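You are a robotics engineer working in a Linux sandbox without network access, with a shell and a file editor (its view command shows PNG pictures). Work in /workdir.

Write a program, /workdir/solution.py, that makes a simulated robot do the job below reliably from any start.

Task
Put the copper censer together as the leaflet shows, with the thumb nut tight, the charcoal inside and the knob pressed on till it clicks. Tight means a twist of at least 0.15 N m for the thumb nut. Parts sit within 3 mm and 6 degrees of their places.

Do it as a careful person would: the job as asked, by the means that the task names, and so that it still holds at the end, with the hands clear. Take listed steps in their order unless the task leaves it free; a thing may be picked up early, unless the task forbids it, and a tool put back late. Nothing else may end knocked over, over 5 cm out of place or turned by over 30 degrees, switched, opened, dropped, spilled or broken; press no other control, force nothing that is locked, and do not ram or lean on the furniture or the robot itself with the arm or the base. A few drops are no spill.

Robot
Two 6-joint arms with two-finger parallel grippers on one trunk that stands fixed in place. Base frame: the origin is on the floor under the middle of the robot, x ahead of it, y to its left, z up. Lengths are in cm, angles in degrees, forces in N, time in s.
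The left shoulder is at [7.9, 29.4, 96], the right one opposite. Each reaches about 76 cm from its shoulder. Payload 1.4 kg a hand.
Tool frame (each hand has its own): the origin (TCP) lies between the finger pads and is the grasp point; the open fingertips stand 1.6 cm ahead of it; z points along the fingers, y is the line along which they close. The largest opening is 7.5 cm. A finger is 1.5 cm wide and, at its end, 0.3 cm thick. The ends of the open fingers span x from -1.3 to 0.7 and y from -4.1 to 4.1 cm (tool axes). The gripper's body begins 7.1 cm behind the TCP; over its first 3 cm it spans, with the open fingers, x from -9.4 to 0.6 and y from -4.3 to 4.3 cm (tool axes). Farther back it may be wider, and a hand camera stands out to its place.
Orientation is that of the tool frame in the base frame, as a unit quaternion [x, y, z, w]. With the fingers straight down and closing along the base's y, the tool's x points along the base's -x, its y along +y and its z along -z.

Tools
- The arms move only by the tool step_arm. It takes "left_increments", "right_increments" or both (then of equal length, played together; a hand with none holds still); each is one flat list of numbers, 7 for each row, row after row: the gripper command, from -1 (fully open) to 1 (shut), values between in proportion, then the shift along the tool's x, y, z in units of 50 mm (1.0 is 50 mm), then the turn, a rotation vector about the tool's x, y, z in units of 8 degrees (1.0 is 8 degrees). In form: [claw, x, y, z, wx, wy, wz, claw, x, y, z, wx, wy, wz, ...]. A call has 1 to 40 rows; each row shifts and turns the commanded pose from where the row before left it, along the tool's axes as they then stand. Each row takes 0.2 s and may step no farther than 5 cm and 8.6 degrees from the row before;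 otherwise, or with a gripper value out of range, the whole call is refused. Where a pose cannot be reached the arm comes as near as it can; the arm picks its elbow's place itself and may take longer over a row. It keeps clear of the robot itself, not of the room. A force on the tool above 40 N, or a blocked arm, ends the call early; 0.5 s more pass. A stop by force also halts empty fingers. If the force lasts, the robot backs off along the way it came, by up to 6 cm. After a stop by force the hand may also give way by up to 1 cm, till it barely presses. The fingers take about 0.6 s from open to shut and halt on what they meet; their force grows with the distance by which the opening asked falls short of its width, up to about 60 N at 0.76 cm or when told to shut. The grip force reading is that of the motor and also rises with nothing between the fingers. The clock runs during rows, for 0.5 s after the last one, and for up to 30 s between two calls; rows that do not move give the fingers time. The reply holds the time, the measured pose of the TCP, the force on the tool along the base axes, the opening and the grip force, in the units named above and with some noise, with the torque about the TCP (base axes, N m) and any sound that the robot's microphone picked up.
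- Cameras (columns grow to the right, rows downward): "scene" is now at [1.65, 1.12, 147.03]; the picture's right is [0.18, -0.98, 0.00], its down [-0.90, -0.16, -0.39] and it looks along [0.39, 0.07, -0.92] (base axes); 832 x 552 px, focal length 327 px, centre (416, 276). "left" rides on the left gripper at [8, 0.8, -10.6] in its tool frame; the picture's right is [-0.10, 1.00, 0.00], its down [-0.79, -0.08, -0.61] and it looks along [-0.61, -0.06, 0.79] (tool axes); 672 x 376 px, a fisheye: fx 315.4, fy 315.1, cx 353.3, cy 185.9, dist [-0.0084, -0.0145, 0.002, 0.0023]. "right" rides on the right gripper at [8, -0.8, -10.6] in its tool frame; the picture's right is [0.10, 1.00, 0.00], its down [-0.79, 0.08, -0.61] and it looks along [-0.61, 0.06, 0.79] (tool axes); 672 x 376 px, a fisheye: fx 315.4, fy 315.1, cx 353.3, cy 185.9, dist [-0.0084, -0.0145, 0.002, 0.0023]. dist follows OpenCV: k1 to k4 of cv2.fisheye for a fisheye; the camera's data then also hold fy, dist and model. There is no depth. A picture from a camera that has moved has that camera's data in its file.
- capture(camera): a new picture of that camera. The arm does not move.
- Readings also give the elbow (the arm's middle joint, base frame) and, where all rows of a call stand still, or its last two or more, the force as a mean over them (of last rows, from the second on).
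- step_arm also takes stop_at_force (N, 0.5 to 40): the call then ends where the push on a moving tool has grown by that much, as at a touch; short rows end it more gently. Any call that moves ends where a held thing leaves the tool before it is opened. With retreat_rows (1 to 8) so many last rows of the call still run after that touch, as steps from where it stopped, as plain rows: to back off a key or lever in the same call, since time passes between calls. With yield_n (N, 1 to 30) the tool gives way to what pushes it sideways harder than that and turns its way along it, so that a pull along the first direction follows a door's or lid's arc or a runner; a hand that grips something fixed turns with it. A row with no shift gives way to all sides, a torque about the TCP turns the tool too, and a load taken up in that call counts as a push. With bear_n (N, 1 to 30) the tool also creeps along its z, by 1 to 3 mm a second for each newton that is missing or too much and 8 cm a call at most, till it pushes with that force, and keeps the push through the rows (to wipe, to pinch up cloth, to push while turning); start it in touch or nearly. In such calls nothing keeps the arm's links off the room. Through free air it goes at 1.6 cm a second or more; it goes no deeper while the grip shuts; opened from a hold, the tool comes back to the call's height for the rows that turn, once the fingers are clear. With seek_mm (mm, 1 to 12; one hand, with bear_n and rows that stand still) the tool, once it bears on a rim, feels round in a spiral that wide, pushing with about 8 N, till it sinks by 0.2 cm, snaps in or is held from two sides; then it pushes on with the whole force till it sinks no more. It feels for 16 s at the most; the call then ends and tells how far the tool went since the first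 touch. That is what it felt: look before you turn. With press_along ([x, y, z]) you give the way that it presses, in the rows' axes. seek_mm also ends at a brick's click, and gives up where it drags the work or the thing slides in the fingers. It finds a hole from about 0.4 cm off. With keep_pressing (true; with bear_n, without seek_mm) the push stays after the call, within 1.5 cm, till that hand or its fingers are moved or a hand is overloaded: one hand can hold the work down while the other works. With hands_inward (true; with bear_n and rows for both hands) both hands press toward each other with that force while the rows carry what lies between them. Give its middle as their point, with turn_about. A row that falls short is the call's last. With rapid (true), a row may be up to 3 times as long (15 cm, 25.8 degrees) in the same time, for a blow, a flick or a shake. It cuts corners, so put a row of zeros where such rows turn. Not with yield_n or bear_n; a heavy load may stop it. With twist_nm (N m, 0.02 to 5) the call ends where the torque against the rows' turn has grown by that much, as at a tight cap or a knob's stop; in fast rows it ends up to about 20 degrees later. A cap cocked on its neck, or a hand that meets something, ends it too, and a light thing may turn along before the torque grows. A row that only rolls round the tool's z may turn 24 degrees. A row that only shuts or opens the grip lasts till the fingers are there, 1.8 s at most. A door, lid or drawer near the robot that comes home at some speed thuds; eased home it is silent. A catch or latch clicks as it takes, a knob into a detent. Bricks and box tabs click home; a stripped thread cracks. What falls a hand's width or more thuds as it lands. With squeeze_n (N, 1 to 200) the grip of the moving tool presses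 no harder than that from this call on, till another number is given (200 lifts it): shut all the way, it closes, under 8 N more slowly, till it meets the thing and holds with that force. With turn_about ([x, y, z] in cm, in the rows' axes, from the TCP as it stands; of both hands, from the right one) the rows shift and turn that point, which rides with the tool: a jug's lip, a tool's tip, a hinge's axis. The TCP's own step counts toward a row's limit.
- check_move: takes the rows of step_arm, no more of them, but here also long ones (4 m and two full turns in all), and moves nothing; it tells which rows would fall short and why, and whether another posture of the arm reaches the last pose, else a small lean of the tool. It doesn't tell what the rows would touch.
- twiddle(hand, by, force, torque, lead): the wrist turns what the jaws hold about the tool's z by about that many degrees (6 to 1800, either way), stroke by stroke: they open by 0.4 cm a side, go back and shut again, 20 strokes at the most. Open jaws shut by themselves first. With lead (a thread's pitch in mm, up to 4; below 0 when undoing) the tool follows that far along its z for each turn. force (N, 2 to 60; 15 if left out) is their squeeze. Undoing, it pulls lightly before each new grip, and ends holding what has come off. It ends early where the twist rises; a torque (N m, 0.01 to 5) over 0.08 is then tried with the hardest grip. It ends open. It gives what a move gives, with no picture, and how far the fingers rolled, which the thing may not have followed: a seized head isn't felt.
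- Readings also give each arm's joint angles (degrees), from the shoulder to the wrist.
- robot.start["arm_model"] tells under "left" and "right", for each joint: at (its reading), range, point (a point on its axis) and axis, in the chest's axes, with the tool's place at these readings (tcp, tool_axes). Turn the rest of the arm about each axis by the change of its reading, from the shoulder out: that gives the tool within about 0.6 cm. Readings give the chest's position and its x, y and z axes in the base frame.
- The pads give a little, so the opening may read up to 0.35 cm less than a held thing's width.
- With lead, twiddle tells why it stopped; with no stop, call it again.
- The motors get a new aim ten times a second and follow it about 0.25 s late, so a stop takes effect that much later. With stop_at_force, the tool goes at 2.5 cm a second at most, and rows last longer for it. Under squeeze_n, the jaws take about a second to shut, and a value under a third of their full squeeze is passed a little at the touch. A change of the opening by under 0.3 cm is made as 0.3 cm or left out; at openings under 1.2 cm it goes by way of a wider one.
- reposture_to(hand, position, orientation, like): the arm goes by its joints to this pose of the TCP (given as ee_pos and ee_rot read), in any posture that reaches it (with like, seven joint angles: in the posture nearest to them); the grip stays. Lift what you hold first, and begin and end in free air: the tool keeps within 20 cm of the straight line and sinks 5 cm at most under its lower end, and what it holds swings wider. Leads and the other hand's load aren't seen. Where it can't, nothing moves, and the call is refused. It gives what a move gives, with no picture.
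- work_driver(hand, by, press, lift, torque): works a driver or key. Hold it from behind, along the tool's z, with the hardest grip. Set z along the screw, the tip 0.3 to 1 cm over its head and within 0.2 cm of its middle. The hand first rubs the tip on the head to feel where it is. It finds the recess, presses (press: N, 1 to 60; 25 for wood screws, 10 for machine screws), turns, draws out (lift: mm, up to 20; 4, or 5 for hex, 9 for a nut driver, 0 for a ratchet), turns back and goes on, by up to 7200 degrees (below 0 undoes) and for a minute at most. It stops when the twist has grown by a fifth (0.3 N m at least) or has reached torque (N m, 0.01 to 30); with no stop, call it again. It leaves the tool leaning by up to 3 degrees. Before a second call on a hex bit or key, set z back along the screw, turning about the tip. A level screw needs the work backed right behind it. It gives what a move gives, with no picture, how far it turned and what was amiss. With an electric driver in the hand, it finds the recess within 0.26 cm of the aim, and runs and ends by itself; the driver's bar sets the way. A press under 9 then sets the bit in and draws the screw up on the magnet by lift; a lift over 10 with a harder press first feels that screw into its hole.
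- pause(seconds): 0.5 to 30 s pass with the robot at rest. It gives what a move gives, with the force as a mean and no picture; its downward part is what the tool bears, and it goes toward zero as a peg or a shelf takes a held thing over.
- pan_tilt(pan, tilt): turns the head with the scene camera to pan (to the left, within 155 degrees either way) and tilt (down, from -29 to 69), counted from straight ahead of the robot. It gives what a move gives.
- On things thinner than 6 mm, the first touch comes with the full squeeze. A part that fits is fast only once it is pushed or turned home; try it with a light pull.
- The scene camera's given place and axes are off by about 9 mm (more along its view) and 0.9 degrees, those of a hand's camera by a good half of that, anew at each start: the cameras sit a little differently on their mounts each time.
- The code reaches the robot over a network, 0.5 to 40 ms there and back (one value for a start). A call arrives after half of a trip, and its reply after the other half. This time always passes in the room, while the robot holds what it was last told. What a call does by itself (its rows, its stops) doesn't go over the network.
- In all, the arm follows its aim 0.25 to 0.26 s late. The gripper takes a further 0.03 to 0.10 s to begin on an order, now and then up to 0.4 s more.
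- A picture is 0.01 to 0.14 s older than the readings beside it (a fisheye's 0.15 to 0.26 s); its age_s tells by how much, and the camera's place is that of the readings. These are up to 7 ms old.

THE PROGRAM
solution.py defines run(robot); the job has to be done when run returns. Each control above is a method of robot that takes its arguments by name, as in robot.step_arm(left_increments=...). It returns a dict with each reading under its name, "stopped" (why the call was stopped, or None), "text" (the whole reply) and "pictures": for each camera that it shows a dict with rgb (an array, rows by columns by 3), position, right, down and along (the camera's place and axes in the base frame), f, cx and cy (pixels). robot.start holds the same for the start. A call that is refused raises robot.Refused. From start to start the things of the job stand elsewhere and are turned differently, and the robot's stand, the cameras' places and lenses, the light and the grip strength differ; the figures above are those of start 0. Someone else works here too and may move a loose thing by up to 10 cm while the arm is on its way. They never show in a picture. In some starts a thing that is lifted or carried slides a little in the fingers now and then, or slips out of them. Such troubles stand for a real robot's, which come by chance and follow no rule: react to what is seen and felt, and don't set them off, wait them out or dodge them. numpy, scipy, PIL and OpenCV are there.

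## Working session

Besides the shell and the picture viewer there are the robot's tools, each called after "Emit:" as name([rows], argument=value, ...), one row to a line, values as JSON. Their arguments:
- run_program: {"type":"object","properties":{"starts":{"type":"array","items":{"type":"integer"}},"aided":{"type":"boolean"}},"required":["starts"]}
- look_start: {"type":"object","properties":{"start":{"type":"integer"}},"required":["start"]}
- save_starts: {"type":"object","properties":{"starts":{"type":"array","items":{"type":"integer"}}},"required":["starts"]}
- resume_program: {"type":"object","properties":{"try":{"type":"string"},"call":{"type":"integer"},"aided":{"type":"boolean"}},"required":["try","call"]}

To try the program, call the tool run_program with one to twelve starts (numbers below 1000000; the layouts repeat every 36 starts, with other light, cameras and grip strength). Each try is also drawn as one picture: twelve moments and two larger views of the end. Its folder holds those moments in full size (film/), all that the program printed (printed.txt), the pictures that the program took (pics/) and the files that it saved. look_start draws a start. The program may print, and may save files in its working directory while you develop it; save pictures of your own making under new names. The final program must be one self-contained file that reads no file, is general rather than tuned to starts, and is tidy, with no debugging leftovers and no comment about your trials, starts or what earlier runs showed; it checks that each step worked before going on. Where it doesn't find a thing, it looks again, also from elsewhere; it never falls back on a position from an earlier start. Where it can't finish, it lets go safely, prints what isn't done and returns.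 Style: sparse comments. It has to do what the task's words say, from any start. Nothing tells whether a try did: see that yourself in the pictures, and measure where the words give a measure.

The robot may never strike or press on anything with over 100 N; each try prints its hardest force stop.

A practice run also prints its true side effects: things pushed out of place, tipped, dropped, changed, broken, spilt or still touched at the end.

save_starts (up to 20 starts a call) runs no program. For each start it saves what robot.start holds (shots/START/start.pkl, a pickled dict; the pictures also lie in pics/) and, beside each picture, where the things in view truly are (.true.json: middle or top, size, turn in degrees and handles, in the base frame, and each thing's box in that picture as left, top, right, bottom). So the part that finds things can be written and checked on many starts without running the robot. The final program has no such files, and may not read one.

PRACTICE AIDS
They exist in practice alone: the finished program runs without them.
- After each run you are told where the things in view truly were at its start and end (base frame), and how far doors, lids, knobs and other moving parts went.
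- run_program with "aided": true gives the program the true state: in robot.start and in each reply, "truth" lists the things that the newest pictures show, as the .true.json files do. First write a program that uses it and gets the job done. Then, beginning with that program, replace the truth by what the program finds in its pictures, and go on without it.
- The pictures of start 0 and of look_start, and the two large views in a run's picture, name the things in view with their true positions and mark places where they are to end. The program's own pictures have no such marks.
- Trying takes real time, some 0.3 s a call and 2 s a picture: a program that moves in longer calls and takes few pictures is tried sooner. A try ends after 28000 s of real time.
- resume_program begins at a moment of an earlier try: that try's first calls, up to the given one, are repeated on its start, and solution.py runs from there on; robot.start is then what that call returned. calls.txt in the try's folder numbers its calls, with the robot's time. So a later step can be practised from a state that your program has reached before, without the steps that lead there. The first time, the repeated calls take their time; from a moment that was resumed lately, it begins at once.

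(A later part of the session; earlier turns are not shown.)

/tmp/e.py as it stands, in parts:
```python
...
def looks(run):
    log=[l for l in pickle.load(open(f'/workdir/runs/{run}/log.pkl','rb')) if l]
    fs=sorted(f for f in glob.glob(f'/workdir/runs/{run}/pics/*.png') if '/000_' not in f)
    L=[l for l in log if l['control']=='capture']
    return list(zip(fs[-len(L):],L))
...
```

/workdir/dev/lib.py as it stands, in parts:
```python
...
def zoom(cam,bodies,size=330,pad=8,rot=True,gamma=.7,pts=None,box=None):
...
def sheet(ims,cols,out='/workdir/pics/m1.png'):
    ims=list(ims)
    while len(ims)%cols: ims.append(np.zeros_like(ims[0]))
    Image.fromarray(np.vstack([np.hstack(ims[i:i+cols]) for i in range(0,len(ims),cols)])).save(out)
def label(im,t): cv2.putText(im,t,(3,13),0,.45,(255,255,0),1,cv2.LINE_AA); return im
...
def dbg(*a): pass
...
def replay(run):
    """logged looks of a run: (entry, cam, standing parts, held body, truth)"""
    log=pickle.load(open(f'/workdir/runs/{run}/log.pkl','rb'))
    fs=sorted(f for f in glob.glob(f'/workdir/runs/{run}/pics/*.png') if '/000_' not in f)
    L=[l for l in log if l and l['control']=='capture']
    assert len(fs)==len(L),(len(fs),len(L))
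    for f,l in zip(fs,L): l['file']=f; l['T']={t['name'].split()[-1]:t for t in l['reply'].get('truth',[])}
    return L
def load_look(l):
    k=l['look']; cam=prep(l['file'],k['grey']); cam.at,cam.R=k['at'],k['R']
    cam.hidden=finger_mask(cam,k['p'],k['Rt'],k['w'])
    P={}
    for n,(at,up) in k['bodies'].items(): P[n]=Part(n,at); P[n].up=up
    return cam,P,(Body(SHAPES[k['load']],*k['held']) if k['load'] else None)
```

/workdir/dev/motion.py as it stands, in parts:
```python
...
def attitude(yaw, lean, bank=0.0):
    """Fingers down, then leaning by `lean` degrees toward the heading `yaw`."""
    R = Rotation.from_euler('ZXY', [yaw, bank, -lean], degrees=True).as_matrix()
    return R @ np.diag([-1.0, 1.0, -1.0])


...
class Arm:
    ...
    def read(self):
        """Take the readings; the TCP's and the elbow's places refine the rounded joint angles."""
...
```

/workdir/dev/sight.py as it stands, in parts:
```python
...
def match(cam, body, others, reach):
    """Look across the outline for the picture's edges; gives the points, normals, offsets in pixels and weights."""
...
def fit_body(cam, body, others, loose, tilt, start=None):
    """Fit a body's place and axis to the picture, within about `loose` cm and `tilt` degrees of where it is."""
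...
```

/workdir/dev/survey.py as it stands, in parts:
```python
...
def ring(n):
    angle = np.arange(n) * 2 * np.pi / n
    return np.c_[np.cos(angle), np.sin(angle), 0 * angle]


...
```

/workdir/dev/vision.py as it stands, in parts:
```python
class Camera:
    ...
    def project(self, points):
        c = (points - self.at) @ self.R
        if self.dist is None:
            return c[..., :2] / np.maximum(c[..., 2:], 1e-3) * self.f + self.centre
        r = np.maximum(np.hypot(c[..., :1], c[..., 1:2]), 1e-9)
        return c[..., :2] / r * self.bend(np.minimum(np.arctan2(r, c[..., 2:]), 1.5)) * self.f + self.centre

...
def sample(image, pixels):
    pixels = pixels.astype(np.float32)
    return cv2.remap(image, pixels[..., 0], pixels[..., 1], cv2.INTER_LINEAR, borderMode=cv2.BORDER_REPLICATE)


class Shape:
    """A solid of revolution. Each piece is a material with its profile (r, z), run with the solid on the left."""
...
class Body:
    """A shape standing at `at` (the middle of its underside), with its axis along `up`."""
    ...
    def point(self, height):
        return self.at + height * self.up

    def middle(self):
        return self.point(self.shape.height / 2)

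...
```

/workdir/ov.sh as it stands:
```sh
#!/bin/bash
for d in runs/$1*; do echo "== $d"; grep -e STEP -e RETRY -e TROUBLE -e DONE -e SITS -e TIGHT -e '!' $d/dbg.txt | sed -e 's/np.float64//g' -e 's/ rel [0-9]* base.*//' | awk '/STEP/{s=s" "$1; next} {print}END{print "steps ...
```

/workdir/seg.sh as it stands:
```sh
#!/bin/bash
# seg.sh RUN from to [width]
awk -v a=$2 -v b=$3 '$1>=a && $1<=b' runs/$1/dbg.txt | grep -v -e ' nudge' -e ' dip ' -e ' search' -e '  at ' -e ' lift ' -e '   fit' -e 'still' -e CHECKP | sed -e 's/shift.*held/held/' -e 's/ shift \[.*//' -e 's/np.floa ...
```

```bash
cd /workdir; cat dev/lib.py | tail -45; cat dev/t4.py; for s in 121 128 110 139 122 117; do grep -E "SITS (pan|disc)" runs/031_start$s/dbg.txt | awk -v s=$s '{print s,$1,$3}' | tr '\n' ';'; done
```

```text
def prep(f,grey=None):
    cam=Camera(shot(f)); cam.grey=table_colour(cam) if grey is None else grey
    cam.looks=materials(cam,cam.grey); cam.hidden=np.zeros(cam.rgb.shape[:2],np.float32); return cam
def trust(offset, weight, reach): return weight / (1 + (offset / (0.22 * reach)) ** 2) ** 2
def camfit(cam,B,sched=(8,6,4,3,2,2)):
    '''true camera pose from bodies at their true places'''
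    for reach in sched:
        H=np.diag([1/9]*3+[1/.1**2]*3); g=np.zeros(6); n=0;ss=0
        for b in B:
            X,nr,off,w,_=match(cam,b,[o for o in B if o is not b],reach)
            if len(X)<5: continue
            G=pull(cam,X,nr); J=-np.c_[G,np.cross(X-cam.at,G)]; w=trust(off,w,reach)
            H+=J.T@(J*w[:,None]); g+=J.T@(w*off); n+=w.sum(); ss+=(w*off**2).sum()
        d=np.linalg.solve(H,g); cam.at=cam.at+d[:3]; cam.R=turn(d[3:])@cam.R
    return n,(ss/max(n,1))**.5,np.sqrt(np.diag(np.linalg.inv(H)))*.5
def camstart(cam,B):
    P=[];U=[];W=[]
    for b in B:
        m=b.point(b.shape.height/2); far=np.linalg.norm(m-cam.at)
        if not cam.sees(cam.project(m),10): continue
        sc,nb=search(cam,b,.6+.1*far,scales=(.93,1,1.07))
        if sc>.5: P.append(m);U.append(cam.project(nb.point(b.shape.height/2)));W.append(sc)
    if not P: return 0
    from scipy.optimize import least_squares
    at,R=cam.at.copy(),cam.R.copy(); P=np.array(P);U=np.array(U)
    def f(x):
        cam.at=at+x[:3]; cam.R=turn(x[3:])@R
        return np.r_[(cam.project(P)-U).ravel()/2,x[:3]/1.0,x[3:]/.06]
    f(least_squares(f,np.zeros(6),loss='soft_l1').x); return len(P)
def dbg(*a): pass
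def dbg_look(*a): pass
def replay(run):
    """logged looks of a run: (entry, cam, standing parts, held body, truth)"""
    log=pickle.load(open(f'/workdir/runs/{run}/log.pkl','rb'))
    fs=sorted(f for f in glob.glob(f'/workdir/runs/{run}/pics/*.png') if '/000_' not in f)
    L=[l for l in log if l and l['control']=='capture']
    assert len(fs)==len(L),(len(fs),len(L))
    for f,l in zip(fs,L): l['file']=f; l['T']={t['name'].split()[-1]:t for t in l['reply'].get('truth',[])}
    return L
def load_look(l):
    k=l['look']; cam=prep(l['file'],k['grey']); cam.at,cam.R=k['at'],k['R']
    cam.hidden=finger_mask(cam,k['p'],k['Rt'],k['w'])
    P={}
    for n,(at,up) in k['bodies'].items(): P[n]=Part(n,at); P[n].up=up
    return cam,P,(Body(SHAPES[k['load']],*k['held']) if k['load'] else None)
exec(open('/workdir/dev/lib.py').read())
ims=[]
for run in ['029_start101','030_start101','030_start111','030_start115']:
  for l in replay(run):
    k=l.get('look')
    if not k: continue
    for n in ('pan','disc'):
        b=k['held'] if k['load']==n else k['bodies'].get(n)
        f=k['bodies'].get('foot')
        if b is None or f is None or n not in l['T'] or 'bowl' not in l['T']: continue
        if abs(b[0][2]-TABLE-SEATS[n])>0.3 or np.linalg.norm((k['p']-b[0]))>9 or 'lid' in k['bodies'] and k['bodies']['lid'][0][2]>80 or k['load']=='lid': continue
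        if n=='pan' and (k['load']=='disc'): continue
        cam,P,held=load_look(l); body=Body(SHAPES[n],np.r_[b[0][:2],TABLE+SEATS[n]]); others=[p for m,p in P.items() if m!=n]
        tr=np.subtract(l['T'][n]['centre'][:2],l['T']['bowl']['centre'][:2]); out=[]
        bowl,sb=fit_body(cam,P['bowl'],[p for m,p in P.items() if m!='bowl']+([held] if held else []),(0.3,0.3,0.01),0.1)
        for cre in (False,True):
            keep=SHAPES[n].creases
            if not cre: SHAPES[n].creases=keep[:0]
            g,sh=fit_body(cam,body,others,(0.3,0.3,0.01),0.1)
            X,nr,off,w,cr=match(cam,g,others,2)
            SHAPES[n].creases=keep
            out.append(f'{(g.at-bowl.at)[:2]-tr} {sh:.2f}')
        print(run,l['n'],n,'held' if k['load']==n else '    ','true',tr,'err was',(b[0]-f[0])[:2]-tr,'old',out[0],'new',out[1],'ridge',f'{((w>.05)&(abs(off)<1))[cr].mean():.2f}',f'{np.median(off[cr&(w>.05)]):.2f}')
        if len(ims)<12 and (n=='disc' or l['n']%2): ims.append(label(zoom(cam,[g],260,gamma=.55),f"{run[-3:]} {l['n']}"))
sheet(ims,4)
121 474 pan;121 478 pan;121 579 disc;128 463 pan;128 521 disc;110 397 pan;110 432 disc;110 436 disc;139 508 pan;139 571 disc;122 432 pan;122 490 disc;117 391 pan;117 442 disc;
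```

```bash
cd /workdir; head -40 dev/lib.py | grep -n -A12 "def zoom" | head -30; cat > dev/t5.py <<'E'
exec(open('/workdir/dev/lib.py').read())
ims=[]
for s,ns in ((121,(474,478,579)),(128,(463,512,521)),(110,(397,432,436)),(139,(502,508,571))):
  for l in replay(f'031_start{s}'):
    if l['n'] in ns:
        cam,P,held=load_look(l); b=P['pan'] if 'pan' in P else held
        ims.append(label(zoom(cam,[b],380,gamma=.55),f"{s} {l['n']}"))
sheet(ims,4)
E
python3 dev/t5.py
```

```text
13:def zoom(cam,bodies,size=330,pad=8,rot=True,gamma=.7,pts=None,box=None):
14-    O=[b.outline(cam,[o for o in bodies if o is not b]) for b in bodies]
15-    uv=np.vstack([o[1] for o in O]+[np.zeros((0,2))])
16-    if box is None:
17-        if not len(uv): return np.zeros((size,size,3),np.uint8)
18-        c=(uv.min(0)+uv.max(0))/2; h=(uv.max(0)-uv.min(0)).max()/2+pad
19-    else: c,h=np.array(box[:2]),box[2]
20-    s=size/2/h*(-1 if rot and cam.dist is not None else 1)
21-    M=np.array([[s,0,size/2-s*c[0]],[0,s,size/2-s*c[1]]])
22-    im=(255*(np.clip(cv2.warpAffine(cam.rgb,M,(size,size),flags=cv2.INTER_CUBIC),0,255)/255)**gamma).astype(np.uint8)
23-    for P,col in ((uv,(0,255,255)),(pts,(255,0,0))):
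24-        if P is not None:
25-            for p in P@M[:,:2].T+M[:,2]: cv2.circle(im,tuple(int(v*16) for v in p),14,col,-1,cv2.LINE_AA,4)
```

View /workdir/pics/m1.png

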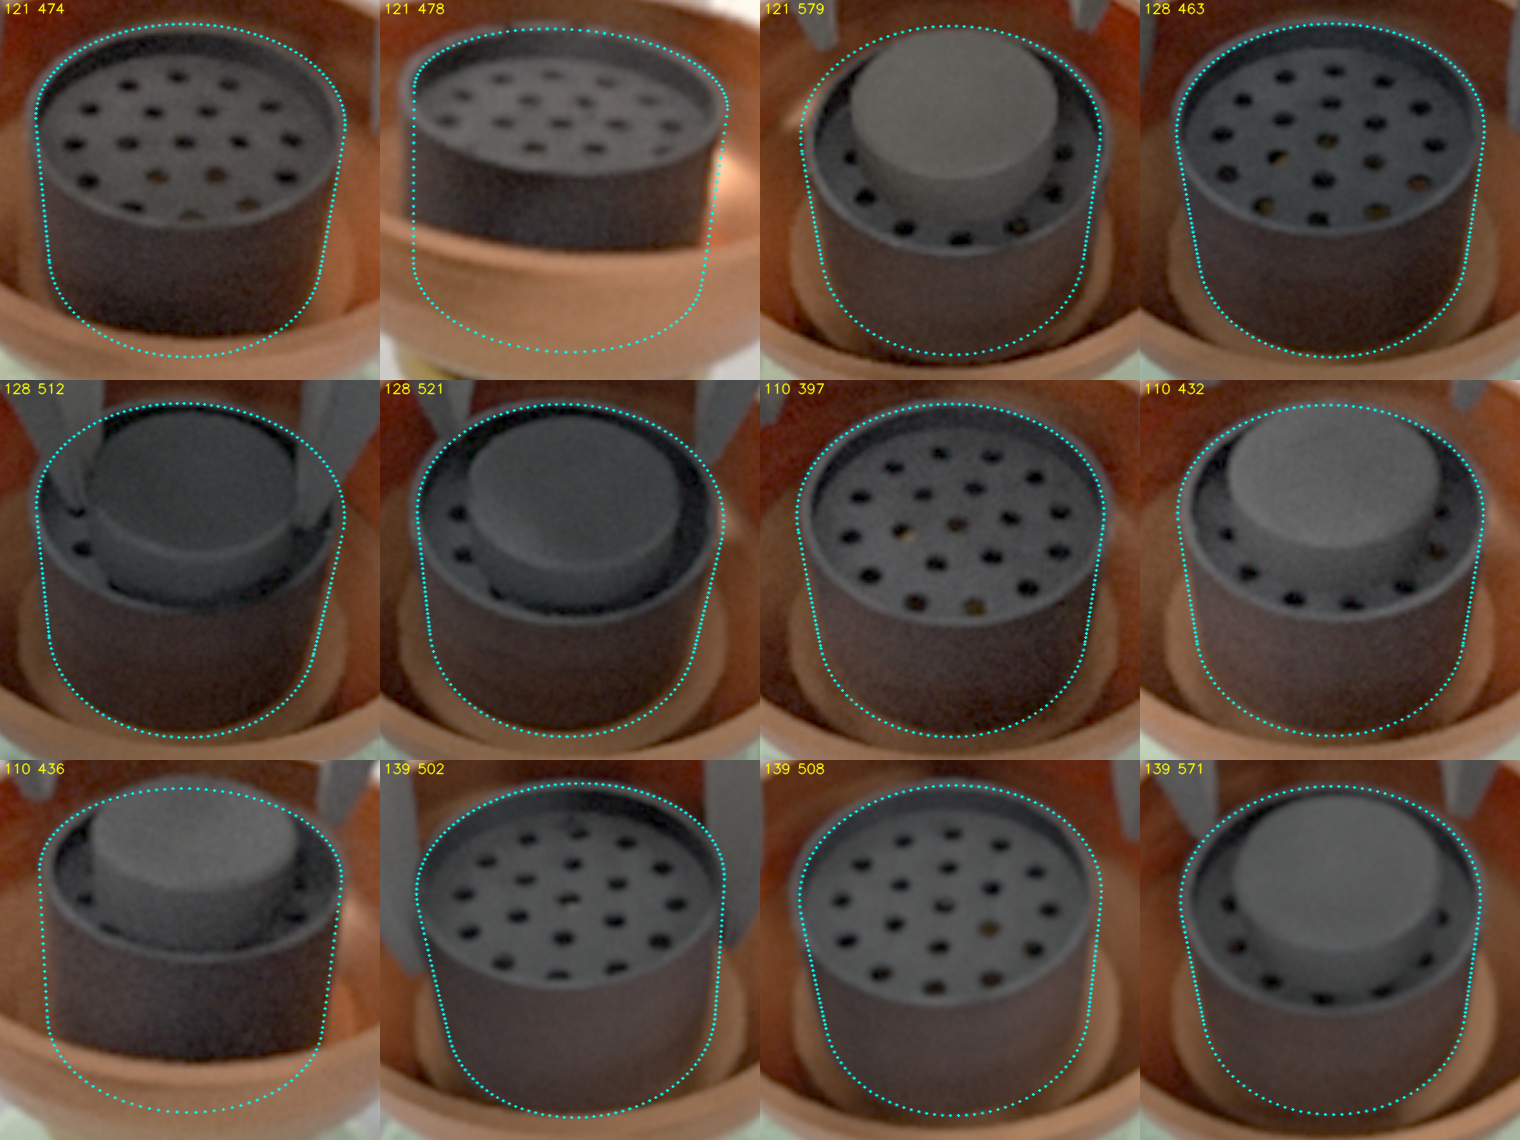

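```bash
cd /workdir; cat > dev/t6.py <<'E'
exec(open('/workdir/dev/lib.py').read())
import re
for s in (110,112,113,114,117,118,121,122,124,128,139):
  ns=[int(x.split()[0]) for x in open(f'/workdir/runs/031_start{s}/dbg.txt') if 'SITS pan' in x]
  for l in replay(f'031_start{s}'):
    if l['n'] in ns:
        cam,P,held=load_look(l); others=[p for m,p in P.items() if m!='pan']
        tr=np.subtract(l['T']['pan']['centre'][:2],l['T']['bowl']['centre'][:2]); out=[]
        for r in (2.47,2.51,2.55):
            sh=Shape(('black', [0, 2.57, 2.3, 2.57, 2.3, 0, r, 0, r, 3.27+(r-2.47), 2.3, 3.27+(r-2.47), 2.3, 2.77, 0, 2.77]))
            b=Body(sh,P['pan'].at)
            g,share=fit_body(cam,b,others,(0.3,0.3,0.02),0.2)
            X,nr,off,w,cr=match(cam,g,others,4)
            top=X[:,2]>b.at[2]+3.1; ok=w>.05
            out.append(f'{(g.at-b.at)[:2]-tr} {share:.2f} top {np.median(off[top&ok]):.1f}/{ok[top].mean():.1f} rest {np.median(off[~top&ok]):.1f}/{ok[~top].mean():.1f}')
        print(s,l['n'],tr,' | '.join(out))
E
python3 dev/t6.py
```

```text
110 397 [0.1 0. ] [-0.09  0.  ] 0.47 top 0.0/1.0 rest -1.7/0.4 | [-0.18 -0.02] 0.41 top -0.1/1.0 rest -1.7/0.2 | [-0.26 -0.07] 0.42 top -0.2/0.9 rest -1.5/0.1
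112 426 [ 0.  -0.1] [-0.02  0.15] 0.62 top -0.1/1.0 rest -1.4/0.3 | [-0.07  0.19] 0.49 top -0.4/1.0 rest -1.4/0.2 | [-0.02  0.13] 0.46 top -1.7/1.0 rest -2.2/0.2
113 368 [0.  0.1] [ 0.01 -0.1 ] 0.54 top -0.3/1.0 rest -1.6/0.2 | [-0.07 -0.16] 0.50 top -0.3/1.0 rest -2.4/0.2 | [-0.02 -0.07] 0.39 top -1.2/1.0 rest -2.6/0.2
114 420 [0.1 0. ] [-0.14 -0.02] 0.57 top -0.1/1.0 rest -1.5/0.5 | [-0.02  0.  ] 0.73 top -0.0/1.0 rest -1.4/0.5 | [-0.1  -0.03] 0.54 top -0.3/1.0 rest -2.4/0.4
117 391 [0. 0.] [-0.06  0.03] 0.56 top -0.0/1.0 rest -0.5/0.2 | [ 0.03 -0.02] 0.61 top -0.0/1.0 rest -0.3/0.2 | [-0.04 -0.01] 0.51 top -0.5/1.0 rest -1.4/0.2
118 425 [0. 0.] [-0.05 -0.01] 0.60 top -0.1/1.0 rest -0.9/0.4 | [ 0.02 -0.04] 0.66 top -0.1/1.0 rest -1.1/0.4 | [-0.07 -0.06] 0.46 top -1.1/1.0 rest -2.4/0.3
121 474 [-0.2 -0.1] [ 0.06 -0.07] 0.52 top -0.2/1.0 rest -1.1/0.2 | [0.09 0.09] 0.51 top -2.4/1.0 rest 0.0/0.2 | [0.04 0.05] 0.52 top -2.3/1.0 rest -0.9/0.2
121 478 [-0.3 -0.1] [0.17 0.04] 0.55 top -0.2/1.0 rest -0.1/0.2 | [ 0.17 -0.06] 0.51 top -0.4/1.0 rest -1.8/0.2 | [ 0.15 -0.17] 0.47 top -0.4/1.0 rest 0.4/0.1
122 432 [0.1 0. ] [-0.09  0.01] 0.55 top -0.1/1.0 rest -0.4/0.2 | [-0.15 -0.06] 0.46 top -0.2/1.0 rest -1.7/0.1 | [-0.02  0.03] 0.45 top -0.2/1.0 rest -1.5/0.2
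124 418 [0. 0.] [-0.04 -0.04] 0.54 top -0.1/1.0 rest -0.0/0.3 | [-0.12 -0.05] 0.46 top -0.3/1.0 rest -1.5/0.3 | [-0.19 -0.1 ] 0.45 top -0.8/1.0 rest -2.4/0.2
128 463 [0.  0.1] [-0.03 -0.11] 0.56 top -0.0/1.0 rest 0.0/0.4 | [-0.08 -0.19] 0.54 top -0.1/1.0 rest -1.1/0.3 | [-0.02 -0.04] 0.62 top -0.4/1.0 rest -1.3/0.4
139 508 [0.1 0.1] [-0.11 -0.08] 0.39 top -0.1/1.0 rest -1.6/0.3 | [-0.16 -0.12] 0.39 top -0.2/0.9 rest -3.2/0.3 | [-0.05 -0.02] 0.61 top -0.3/1.0 rest -1.6/0.3
```

```bash
cd /workdir; cat > dev/t6.py <<'E'
exec(open('/workdir/dev/lib.py').read())
def find_circle(cam, centre, radius, sign):
    steps = np.arange(-22, 23) * 0.02
    shifts = np.stack(np.meshgrid(steps, steps, [0]), -1).reshape(-1, 1, 3)
    blue = np.log(cv2.GaussianBlur(cam.rgb[..., 2], (0, 0), 0.7) + 4)
    inner, outer = (sample(blue, cam.project(centre + shifts + ring(48) * (radius + band))) for band in (-0.09, 0.09))
    contrast = np.tanh(4 * sign * (inner - outer)).mean(1)
    return shifts[contrast.argmax(), 0], contrast.max()
E=[]
for run in sorted(glob.glob('/workdir/runs/03[01]_start*')):
  ns={int(x.split()[0]):x.split()[2] for x in open(run+'/dbg.txt') if 'SITS pan' in x or 'SITS disc' in x}
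  for l in replay(run.split('/')[-1]):
    if l['n'] in ns:
        n=ns[l['n']]
        cam,P,held=load_look(l); others=[p for m,p in P.items() if m!=n]
        if n not in l['T']: continue
        tr=np.subtract(l['T'][n]['centre'][:2],l['T']['bowl']['centre'][:2])
        g,share=fit_body(cam,P[n],others,(0.3,0.3,0.02),0.2)
        s,c=find_circle(cam,P[n].point(2.77 if n=='pan' else 1.25),*((0.18,-1) if n=='pan' else (1.6,1)))
        W=attitude(np.degrees(np.arctan2(*(P[n].at-cam.at)[1::-1])),0)[:2,:2]*[-1,1]
        print(run[-12:],l['n'],n,tr,'old',((g.at-P[n].at)[:2]-tr)@W,'new',(s[:2]-tr)@W,round(c,2))
E
python3 dev/t6.py | sort -k3,3 -s
```

```text
030_start101 481 disc [0.1 0. ] old [-0.07 -0.03] new [-0.17 -0.  ] 0.9
030_start111 365 disc [0.  0.1] old [0.01 0.  ] new [-0.2  -0.08] 0.81
030_start115 572 disc [-0.3  0. ] old [ 0.27 -0.13] new [ 0.44 -0.01] 0.42
031_start110 432 disc [0.2 0.1] old [-0.07 -0.1 ] new [-0.2   0.03] 0.87
031_start110 436 disc [0.2 0.1] old [-0.17  0.  ] new [-0.29  0.  ] 0.9
031_start112 459 disc [ 0.  -0.1] old [0.28 0.27] new [-0.07  0.02] 0.96
031_start112 462 disc [ 0.  -0.1] old [0.01 0.07] new [-0.1   0.05] 0.89
031_start113 400 disc [0.1 0. ] old [ 0.   -0.18] new [-0.11  0.02] 0.93
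031_start113 403 disc [0.1 0. ] old [-0.08  0.02] new [-0.16  0.06] 0.89
031_start114 527 disc [ 0.  -0.1] old [ 0.16 -0.02] new [-0.14  0.04] 0.97
031_start117 442 disc [-0.1  0.2] old [ 0.12 -0.25] new [-0.04  0.01] 0.96
031_start118 469 disc [-0.1  0. ] old [ 0.11 -0.07] new [-0.16 -0.05] 0.96
031_start119 634 disc [ 0.2 -0.1] old [-0.22  0.  ] new [ 0.18 -0.27] 0.21
031_start119 637 disc [-2.6  0.7] old [2.66 0.43] new [2.18 0.7 ] 0.11
031_start121 579 disc [-0.1 -0.1] old [0.02 0.03] new [-0.1   0.05] 0.94
031_start122 490 disc [-0.1 -0.2] old [ 0.19 -0.03] new [-0.06  0.  ] 0.95
031_start124 452 disc [0.1 0.1] old [-0.03 -0.16] new [-0.16  0.  ] 0.88
031_start128 521 disc [-0.1 -0.2] old [0.23 0.17] new [-0.17  0.03] 0.96
031_start139 571 disc [-0.1 -0.1] old [0.12 0.01] new [-0.17 -0.  ] 0.93
030_start101 429 pan [0. 0.] old [-0.02  0.  ] new [-0.16 -0.06] 1.0
030_start111 325 pan [-0.1  0. ] old [-0.02 -0.06] new [-0.03 -0.01] 1.0
030_start115 538 pan [ 0.1 -0.1] old [-0.07  0.14] new [-0.11  0.01] 1.0
031_start110 397 pan [0.1 0. ] old [-0.07  0.06] new [-0.12 -0.03] 1.0
031_start112 426 pan [ 0.  -0.1] old [-0.12  0.09] new [-0.1  0.1] 1.0
031_start113 368 pan [0.  0.1] old [-0.06 -0.09] new [ 0.   -0.03] 1.0
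031_start114 420 pan [0.1 0. ] old [-0.13  0.06] new [-0.09  0.01] 1.0
031_start117 391 pan [0. 0.] old [-0.06  0.01] new [-0.11  0.01] 1.0
031_start118 425 pan [0. 0.] old [-0.05  0.02] new [-0.12 -0.05] 1.0
031_start119 531 pan [-0.1  0. ] old [0.07 0.01] new [-0.14  0.06] 1.0
031_start121 474 pan [-0.2 -0.1] old [-0.02 -0.09] new [-0.06  0.01] 1.0
031_start121 478 pan [-0.3 -0.1] old [ 0.14 -0.11] new [ 0.04 -0.05] 0.97
031_start122 432 pan [0.1 0. ] old [-0.05  0.07] new [-0.04  0.07] 1.0
031_start124 418 pan [0. 0.] old [-0.05 -0.01] new [-0.11 -0.07] 1.0
031_start128 463 pan [0.  0.1] old [-0.11 -0.04] new [-0.09 -0.02] 1.0
031_start139 508 pan [0.1 0.1] old [-0.08 -0.12] new [-0.11  0.  ] 1.0
```

```bash
cd /workdir; ./ov.sh 031_start117 140 | tail -14; ./seg.sh 031_start117 460 650 170 | grep -v -e "   hold" | awk 'NR<=60'
```

```text
83    SITS stem [-0.06  0.01  0.06] tilt 0.1 0.97 TRUE stem off [0. 0.] z 0.02 tilt 0
121    SITS dish [-0.11  0.05  0.14] tilt 1.2 0.82 TRUE dish off [0. 0.] z 0.01 tilt 0
180    SITS bowl [-0.03 -0.01  0.01] tilt 0.3 0.76 TRUE bowl off [0. 0.] z 0.05 tilt 0
312 RETRY the fingers missed the thumb nut
354 TIGHT TRUE nut off [0. 0.] z 0.06 tilt 0
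391    SITS pan [-0.06  0.03 -0.  ] tilt 0.1 0.57 TRUE pan off [0. 0.] z 0.01 tilt 0
401 RETRY the charcoal is not where it was
442    SITS disc [-0.07 -0.08 -0.  ] tilt 0.0 0.73 TRUE disc off [-0.1  0.2] z -0.06 tilt 0
649 RETRY the lid does not go on
710    SITS lid [-0.02  0.    0.03] tilt 0.8 0.95 TRUE lid off [-0.1 -0.1] z -0.01 tilt 0
739   ! step_arm None {'heard': 'snap'}
749    SITS knob [-0.01  0.01  0.05] tilt 1.9 0.96 TRUE knob off [-0.1 -0.1] z -0.03 tilt 0
752 DONE 1503 63
steps at 0 11 45 83 121 180 216 354 391 442 710
461 LOOK right p [ 37.13 -10.33  81.85] held lid at [ 37.33 -10.18  75.9 ] up [0.34 0.03] tilt 0.3/0 err [ 0.15  0.13 -0.16] rel-foot est [-13.98 -28.9 ] err [-0.16  0.21
462    lower [ 0.27 -0.14 -0.11]
464 LOOK right p [ 37.67 -10.61  79.88] held lid at [ 37.87 -10.47  73.94] up [0.47 0.38] tilt 0.6/0 err [ 0.3   0.05 -0.13] rel-foot est [-13.55 -29.  ] err [-0.12  0.32
471 LOOK right p [ 38.52 -10.14  83.61]
471 PICK lid (15, 0, (-51.828370502133865), (-13.858001418444326), array([51.55, 18.77, 85.07])) left
471 travel right [ 20. -50. 100.] z 85.61228471049981 margin 1.0 23
472 travel left [ 37.7  -10.34  85.74] z 85.73592582628908 margin 2.9 37
475 LOOK left p [ 38.34 -11.2   85.22]
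478 LOOK left p [ 37.7  -10.22  82.04]
481 LOOK left p [ 37.71 -10.25  79.98]
481    miss [-0.05  0.    0.12]
481    miss [-0.05  0.    0.12]
482    width 1.6 moved [-0.09 -0.01  0.08]
486 LOOK left p [ 37.69 -10.06  82.74] held lid at [ 37.88 -10.37  76.82] up [-0.56  0.97] tilt 1.1/0 err [0.35 0.08 0.26] rel-foot est [-13.67 -29.14] err [-0.2   0.11]
486 travel left [51.32 18.85 95.55] z 94.7358303051542 margin 0.3 27
489 LOOK left p [51.45 19.21 95.9 ] held lid at [51.51 19.18 89.98] up [ 1.38 -0.5 ] tilt 1.5/1 err [0.39 0.25 0.01] rel-foot est [0.24 0.08] err [ 0.12 -0.04]
492 LOOK left p [50.74 19.22 93.1 ] held lid at [51.   19.13 87.19] up [-0.48 -0.02] tilt 0.5/1 err [0.37 0.13 0.13] rel-foot est [-0.37  0.24] err [0.01 0.04]
492    over [-0.37  0.24  0.06]
498    peck [0. 0.] -> [ 0.13 -0.29] 0.11
499    stirred [-0.2  -0.24  0.09]
502 LOOK left p [50.99 18.57 92.74] held lid at [51.34 18.47 86.83] up [-1.32  0.09] tilt 1.3/2 err [0.37 0.07 0.06] rel-foot est [-0.04 -0.44] err [-0.01 -0.03]
508    peck [0. 0.] -> [ 0.08 -0.49] 0.23
509    stirred [-0.19 -0.44  0.23]
512 LOOK left p [50.85 18.16 92.9 ] held lid at [51.37 18.27 87.01] up [-2.87 -1.98] tilt 3.5/4 err [0.41 0.06 0.14] rel-foot est [-0.03 -0.63] err [ 0.01 -0.05]
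515 LOOK left p [50.72 18.84 93.1 ] held lid at [50.9  18.8  87.19] up [ 0.22 -0.42] tilt 0.5/1 err [0.41 0.27 0.02] rel-foot est [-0.46 -0.26] err [0.06 0.02]
522    peck [0. 0.] -> [ 0.11 -0.18] -0.32
523    stirred [-0.13 -0.18 -0.33]
526 LOOK left p [51.22 18.74 92.8 ] held lid at [51.56 18.82 86.89] up [-1.28 -1.64] tilt 2.1/2 err [0.39 0.03 0.13] rel-foot est [ 0.19 -0.06] err [ 0.02 -0.05]
532    peck [-0.02  0.01] -> [ 0.08 -0.09] -0.38
533    stirred [-0.1  -0.11 -0.36]
537 LOOK left p [51.31 18.59 93.12] held lid at [51.7  18.66 87.22] up [-1.69 -1.54] tilt 2.3/3 err [0.4  0.07 0.15] rel-foot est [ 0.35 -0.23] err [ 0.06 -0.02]
542    peck [-0.1   0.02] -> [ 0.05 -0.08] -0.43
544 LOOK left p [51.17 18.65 91.25] held lid at [51.3  18.81 85.34] up [ 0.53 -2.26] tilt 2.3/2 err [0.33 0.08 0.08] rel-foot est [-0.03 -0.06] err [0.   0.01]
544    MISS [-0.03 -0.06 -0.29] TRUE lid off [ 0.  -0.2] z 0.20 tilt 2 rel 135 base yaw 84
548 LOOK left p [51.34 18.62 93.03] held lid at [51.71 18.71 87.13] up [-1.54 -1.65] tilt 2.3/3 err [0.42 0.12 0.16] rel-foot est [ 0.36 -0.17] err [0.07 0.03]
554    peck [-0.12  0.03] -> [ 0.   -0.13] -0.39
555    stirred [-0.04 -0.12 -0.4 ]
557 LOOK left p [51.22 18.57 91.26] held lid at [51.34 18.76 85.36] up [ 0.66 -2.58] tilt 2.7/3 err [ 0.38  0.01 -0.01] rel-foot est [ 0.03 -0.08] err [ 0.07 -0.02]
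557    MISS [ 0.03 -0.08 -0.27] TRUE lid off [ 0.  -0.2] z 0.29 tilt 3 rel 135 base yaw 84
561 LOOK left p [51.34 18.46 92.49] held lid at [51.63 18.63 86.59] up [-0.86 -2.45] tilt 2.6/3 err [0.38 0.09 0.22] rel-foot est [ 0.23 -0.24] err [-0.02  0.02]
566    peck [-0.12  0.03] -> [-0.03 -0.08] -0.32
567    stirred [ 0.01 -0.11 -0.33]
571 LOOK left p [51.4  18.39 92.94] held lid at [51.72 18.6  87.04] up [-1.17 -2.83] tilt 3.1/3 err [0.35 0.03 0.07] rel-foot est [ 0.36 -0.3 ] err [-0.01 -0.06]
574 LOOK left p [51.1  18.79 92.8 ] held lid at [51.26 18.74 86.89] up [ 0.44 -0.28] tilt 0.5/0 err [0.39 0.22 0.13] rel-foot est [-0.11 -0.34] err [ 0.02 -0.05]
581    peck [-0.14  0.06] -> [-0.   -0.07] -0.48
583 LOOK left p [51.3  18.88 91.18] held lid at [51.42 18.98 85.28] up [ 0.61 -1.72] tilt 1.8/2 err [0.35 0.08 0.01] rel-foot est [0.08 0.1 ] err [0.02 0.01]
583    MISS [ 0.08  0.1  -0.35] TRUE lid off [0.1 0. ] z 0.20 tilt 2 rel 135 base yaw 84
586 LOOK left p [51.42 18.72 92.65] held lid at [51.73 18.77 86.74] up [-1.05 -1.24] tilt 1.6/2 err [0.37 0.1  0.18] rel-foot est [ 0.35 -0.12] err [-0.01  0.01]
590    peck [-0.17  0.04] -> [-0.05 -0.11] -0.44
592 LOOK left p [51.28 18.67 91.22] held lid at [51.4  18.76 85.31] up [ 0.55 -1.65] tilt 1.7/2 err [0.33 0.07 0.04] rel-foot est [ 0.07 -0.07] err [0.   0.04]
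592    MISS [ 0.07 -0.07 -0.32] TRUE lid off [ 0.1 -0.2] z 0.20 tilt 2 rel 135 base yaw 84
596 LOOK left p [51.36 18.59 93.14] held lid at [51.74 18.63 87.24] up [-1.88 -1.19] tilt 2.2/2 err [0.43 0.07 0.17] rel-foot est [ 0.36 -0.24] err [ 0.06 -0.01]
602    peck [-0.16  0.07] -> [-0.53 -0.09] 0.12
603    stirred [ 0.52 -0.24  0.12]
607 LOOK left p [51.61 18.52 93.27] held lid at [52.15 18.58 87.39] up [-3.43 -1.34] tilt 3.7/4 err [0.35 0.1  0.12] rel-foot est [ 0.77 -0.3 ] err [-0.03  0.03]
610 LOOK left p [50.96 18.91 92.77] held lid at [51.18 18.91 86.87] up [-0.35 -0.65] tilt 0.7/0 err [0.36 0.27 0.  ] rel-foot est [-0.38 -0.25] err [-0.2  -0.09]
616    peck [-0.16  0.07] -> [-0.25 -0.12] 0.06
617    stirred [ 0.23 -0.19  0.08]
620 LOOK left p [51.67 18.82 92.96] held lid at [52.08 18.89 87.06] up [-2.24 -1.43] tilt 2.7/3 err [0.36 0.11 0.1 ] rel-foot est [0.67 0.05] err [-0.06  0.07]
625    peck [-0.08  0.1 ] -> [ 0.04 -0.04] -0.43
```

```bash
cd /workdir; grep -H "RETRY" runs/031_*/dbg.txt | sed -e 's/runs.031_start//' -e 's/.dbg.txt//' | cut -c1-110; for x in "114" "117" "119"; do grep -B7 "RETRY the \(charcoal\|fire pan\) is not where" runs/031_start$x/dbg.txt | grep -E "search (disc|pan)|fit|RETRY|LOOK" | cut -c1-150 | head -24; done
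```

```text
110:14 RETRY the foot is not where it was
110:218 RETRY the thumb nut slipped out of the fingers
112:321 RETRY the fingers missed the thumb nut
114:430 RETRY the charcoal is not where it was
114:447 RETRY the charcoal is not where it was
114:463 RETRY the charcoal is not where it was
117:312 RETRY the fingers missed the thumb nut
117:401 RETRY the charcoal is not where it was
117:649 RETRY the lid does not go on
118:201 RETRY the thumb nut is not where it was
119:481 RETRY the fire pan is not where it was
119:568 RETRY the charcoal is not where it was
119:637 RETRY the charcoal is not on the censer
119:670 RETRY cannot find the charcoal
119:703 RETRY cannot find the charcoal
119:735 RETRY cannot find the charcoal
119:764 RETRY the charcoal is not where it was
121:74 RETRY the stem is not where it was
121:487 RETRY stopped in row 9 (left hand): the force on the tool passed its limit at 40 N (the readings are f
121:508 RETRY the fingers missed the charcoal
122:74 RETRY the stem is not where it was
124:329 RETRY stopped in row 11 (right hand): the held thing left the tool; the commanded pose is now the meas
128:259 RETRY the right arm has no room to turn
139:96 RETRY the ash dish slipped out of the fingers
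427    fit [ 0.02 -0.   -0.05] [ 0.02 -0.06 -0.03] disc:0.99 lid:0.89
427 LOOK right p [ 48.15 -37.71  77.28] shift [-0.32 -1.8  -0.34] twist [ 3.14 -1.99 -0.82] disc[-0.48 -2.05] lid[-0.39 -2.12] 
430    search disc 0.54 [-0.09 -0.11 -0.08] 2.5
430    fit [ 0.02 -0.01 -0.02] [ 0.15 -0.12  0.04] disc:0.26 lid:0.90
430    fit [-0.   -0.02 -0.  ] [ 0.09 -0.07 -0.  ] lid:0.89
430 LOOK right p [ 48.54 -37.66  76.54] shift [-0.33 -1.82 -0.35] twist [ 3.09 -2.08 -0.78] lid[-0.37 -2.03] 
430 RETRY the charcoal is not where it was
444    fit [0.02 0.08 0.01] [0.08 0.03 0.08] disc:0.87 lid:0.90
444 LOOK right p [ 48.14 -37.65  77.31] shift [-0.32 -1.75 -0.33] twist [ 3.1  -1.86 -0.84] disc[-0.46 -1.97] lid[-0.36 -2.02] 
447    search disc 0.49 [-0.17 -0.22 -0.16] 2.5
447    fit [ 0.   -0.01  0.01] [ 0.14 -0.08 -0.03] lid:0.88
447 LOOK right p [ 48.22 -37.61  76.36] shift [-0.32 -1.75 -0.32] twist [ 3.05 -1.99 -0.76] lid[-0.39 -1.97] 
447 RETRY the charcoal is not where it was
460    fit [0.02 0.07 0.  ] [0.03 0.02 0.05] disc:1.00 lid:0.88
460 LOOK right p [ 48.5  -37.34  77.65] shift [-0.31 -1.69 -0.33] twist [ 3.16 -1.77 -0.8 ] disc[-0.46 -1.88] lid[-0.37 -1.95] 
463    search disc 0.46 [-0.18 -0.44 -0.15] 2.5
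463    fit [0.   0.   0.01] [ 0.1  -0.14  0.  ] lid:0.85
463 LOOK right p [ 48.15 -37.78  76.18] shift [-0.31 -1.69 -0.31] twist [ 3.04 -1.89 -0.76] lid[-0.38 -1.97] 
463 RETRY the charcoal is not where it was
398    fit [ 0.1   0.01 -0.05] [0.4  0.01 0.1 ] disc:0.79 lid:0.95
398 LOOK left p [33.48 -7.35 77.31] shift [ 0.51  0.51 -0.52] twist [0.14 0.87 0.32] disc[0.21 0.07] lid[-0.03 -0.02] 
401    search disc 0.38 [-0.32 -0.1  -0.08] 2.5
401    fit [-0.02  0.02  0.01] [-0.49  0.21 -0.15] lid:0.61
401 LOOK left p [33.26 -7.48 76.34] shift [ 0.49  0.53 -0.51] twist [-0.14  0.39  0.29] lid[ 0.17 -0.05] 
401 RETRY the charcoal is not where it was
481    search pan 0.11 [-1.89 -1.76 -0.15] 2.5
481    search disc 1.0 [-0.32 -0.01  0.01] 1.7
481    fit [0.02 0.02 0.02] [ 0.38 -0.7   0.57] disc:1.00 lid:0.97
481 LOOK left p [49.07 -0.61 82.32] shift [ 0.51  0.42 -0.26] twist [-0.96 -0.58  1.61] disc[0.47 0.24] lid[ 0.54 -0.16] 
481 RETRY the fire pan is not where it was
565    fit [-0.04 -0.07 -0.03] [0.37 0.47 0.06] disc:0.58 knob:1.00
565 LOOK left p [39.86 -9.45 77.49] shift [ 0.49  0.31 -0.29] twist [-0.16 -1.05  1.74] disc[0.67 0.43] knob[0.72 0.34] 
568    search disc 0.49 [-0.19 -0.13 -0.01] 2.5
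568    fit [-0.01 -0.   -0.07] [-0.21 -0.    0.03] knob:1.00
568 LOOK left p [39.91 -9.24 76.25] shift [ 0.49  0.3  -0.35] twist [-0.33 -1.17  1.8 ] knob[0.78 0.35] 
568 RETRY the charcoal is not where it was
764    search pan 0.72 [-0.12 -0.12  0.08] 1.6
764    search disc 0.39 [2.55 0.77 1.01] 2.7
764    fit [ 0.01  0.03 -0.09] [0.17 0.21 0.04] pan:0.67
764 LOOK left p [44.52 31.68 80.52] shift [ 0.6   0.51 -0.05] twist [-0.97 -0.65  2.09] foot[0.54 0.25] stem[0.64 0.25] dish[0.64 0.25] bowl[0.64 0.25
764 RETRY the charcoal is not where it was
```

```bash
cd /workdir; cat > dev/t5.py <<'E'
exec(open('/workdir/dev/lib.py').read())
ims=[]
for s,ns in ((114,(427,430,463)),(117,(401,)),(119,(565,568))):
  for l in replay(f'031_start{s}'):
    if l['n'] in ns:
        cam,P,held=load_look(l); b=P['disc']; c=cam.project(b.middle())
        ims.append(label(zoom(cam,[b],300,gamma=.7,box=(*c,70)),f"{s} {l['n']}"))
        cam.rgb=np.dstack([cam.looks['black']*255]*2+[cam.hidden*255])
        ims.append(zoom(cam,[b],300,gamma=1,box=(*c,70)))
sheet(ims,4)
E
python3 dev/t5.py; for x in "110 14" "118 201" "119 481" "121 74" "122 74"; do set -- $x; awk -v n=$2 '$1>=n && /found/{print; exit}' runs/031_start$1/dbg.txt; awk -v n=$2 '$1<=n && /PICK/{l=$0} END{print substr(l,1,40)}' runs/031_start$1/dbg.txt;  awk -v n=$2 '$1==n && /search/' runs/031_start$1/dbg.txt | head -3; done
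```

```text
21 found foot [51.71 -3.39 74.  ] [ 0.01 -0.09]
11 PICK foot (15, 0, np.float64(23.01316
14    search foot 0.06 [0.87 2.66 1.49] 2.5
14    search stem 0.81 [ 0.18 -0.15 -0.06] 1.7
14    search dish 0.99 [ 0.2  -0.06 -0.13] 1.8
208 found nut [ 39.23 -22.08  74.  ] [-0.57 -0.18]
198 PICK nut (10, 0, np.float64(1.418878
201    search bowl 0.91 [-0.19  0.1  -0.05] 1.6
201    search nut 0.0 [-2.   -2.76 -1.05] 2.5
201    search pan 0.98 [0. 0. 0.] 1.7
488 found pan [46.98 -5.16 74.  ] [0.48 0.44]
476 PICK pan (19, 0, np.float64(-34.7767
481    search pan 0.11 [-1.89 -1.76 -0.15] 2.5
481    search disc 1.0 [-0.32 -0.01  0.01] 1.7
481    search lid 0.96 [-0.74 -0.62  0.08] 1.9
81 found stem [39.87 -7.44 74.  ] [-0.33 -0.64]
71 PICK stem (15, 0, np.float64(-52.2839
74    search foot 0.99 [ 0.12 -0.17  0.06] 1.5
74    search stem 0.0 [-3.32  0.63 -1.34] 2.5
74    search dish 0.94 [ 0.11 -0.43  0.13] 1.7
81 found stem [34.96 33.56 74.  ] [0.16 0.86]
71 PICK stem (15, 0, np.float64(-12.2793
74    search foot 0.91 [ 0.82 -1.09 -1.54] 2.0
74    search stem 0.0 [-3.   -1.63 -1.28] 2.5
74    search dish 1.0 [-0.16  0.31 -0.39] 2.0
```

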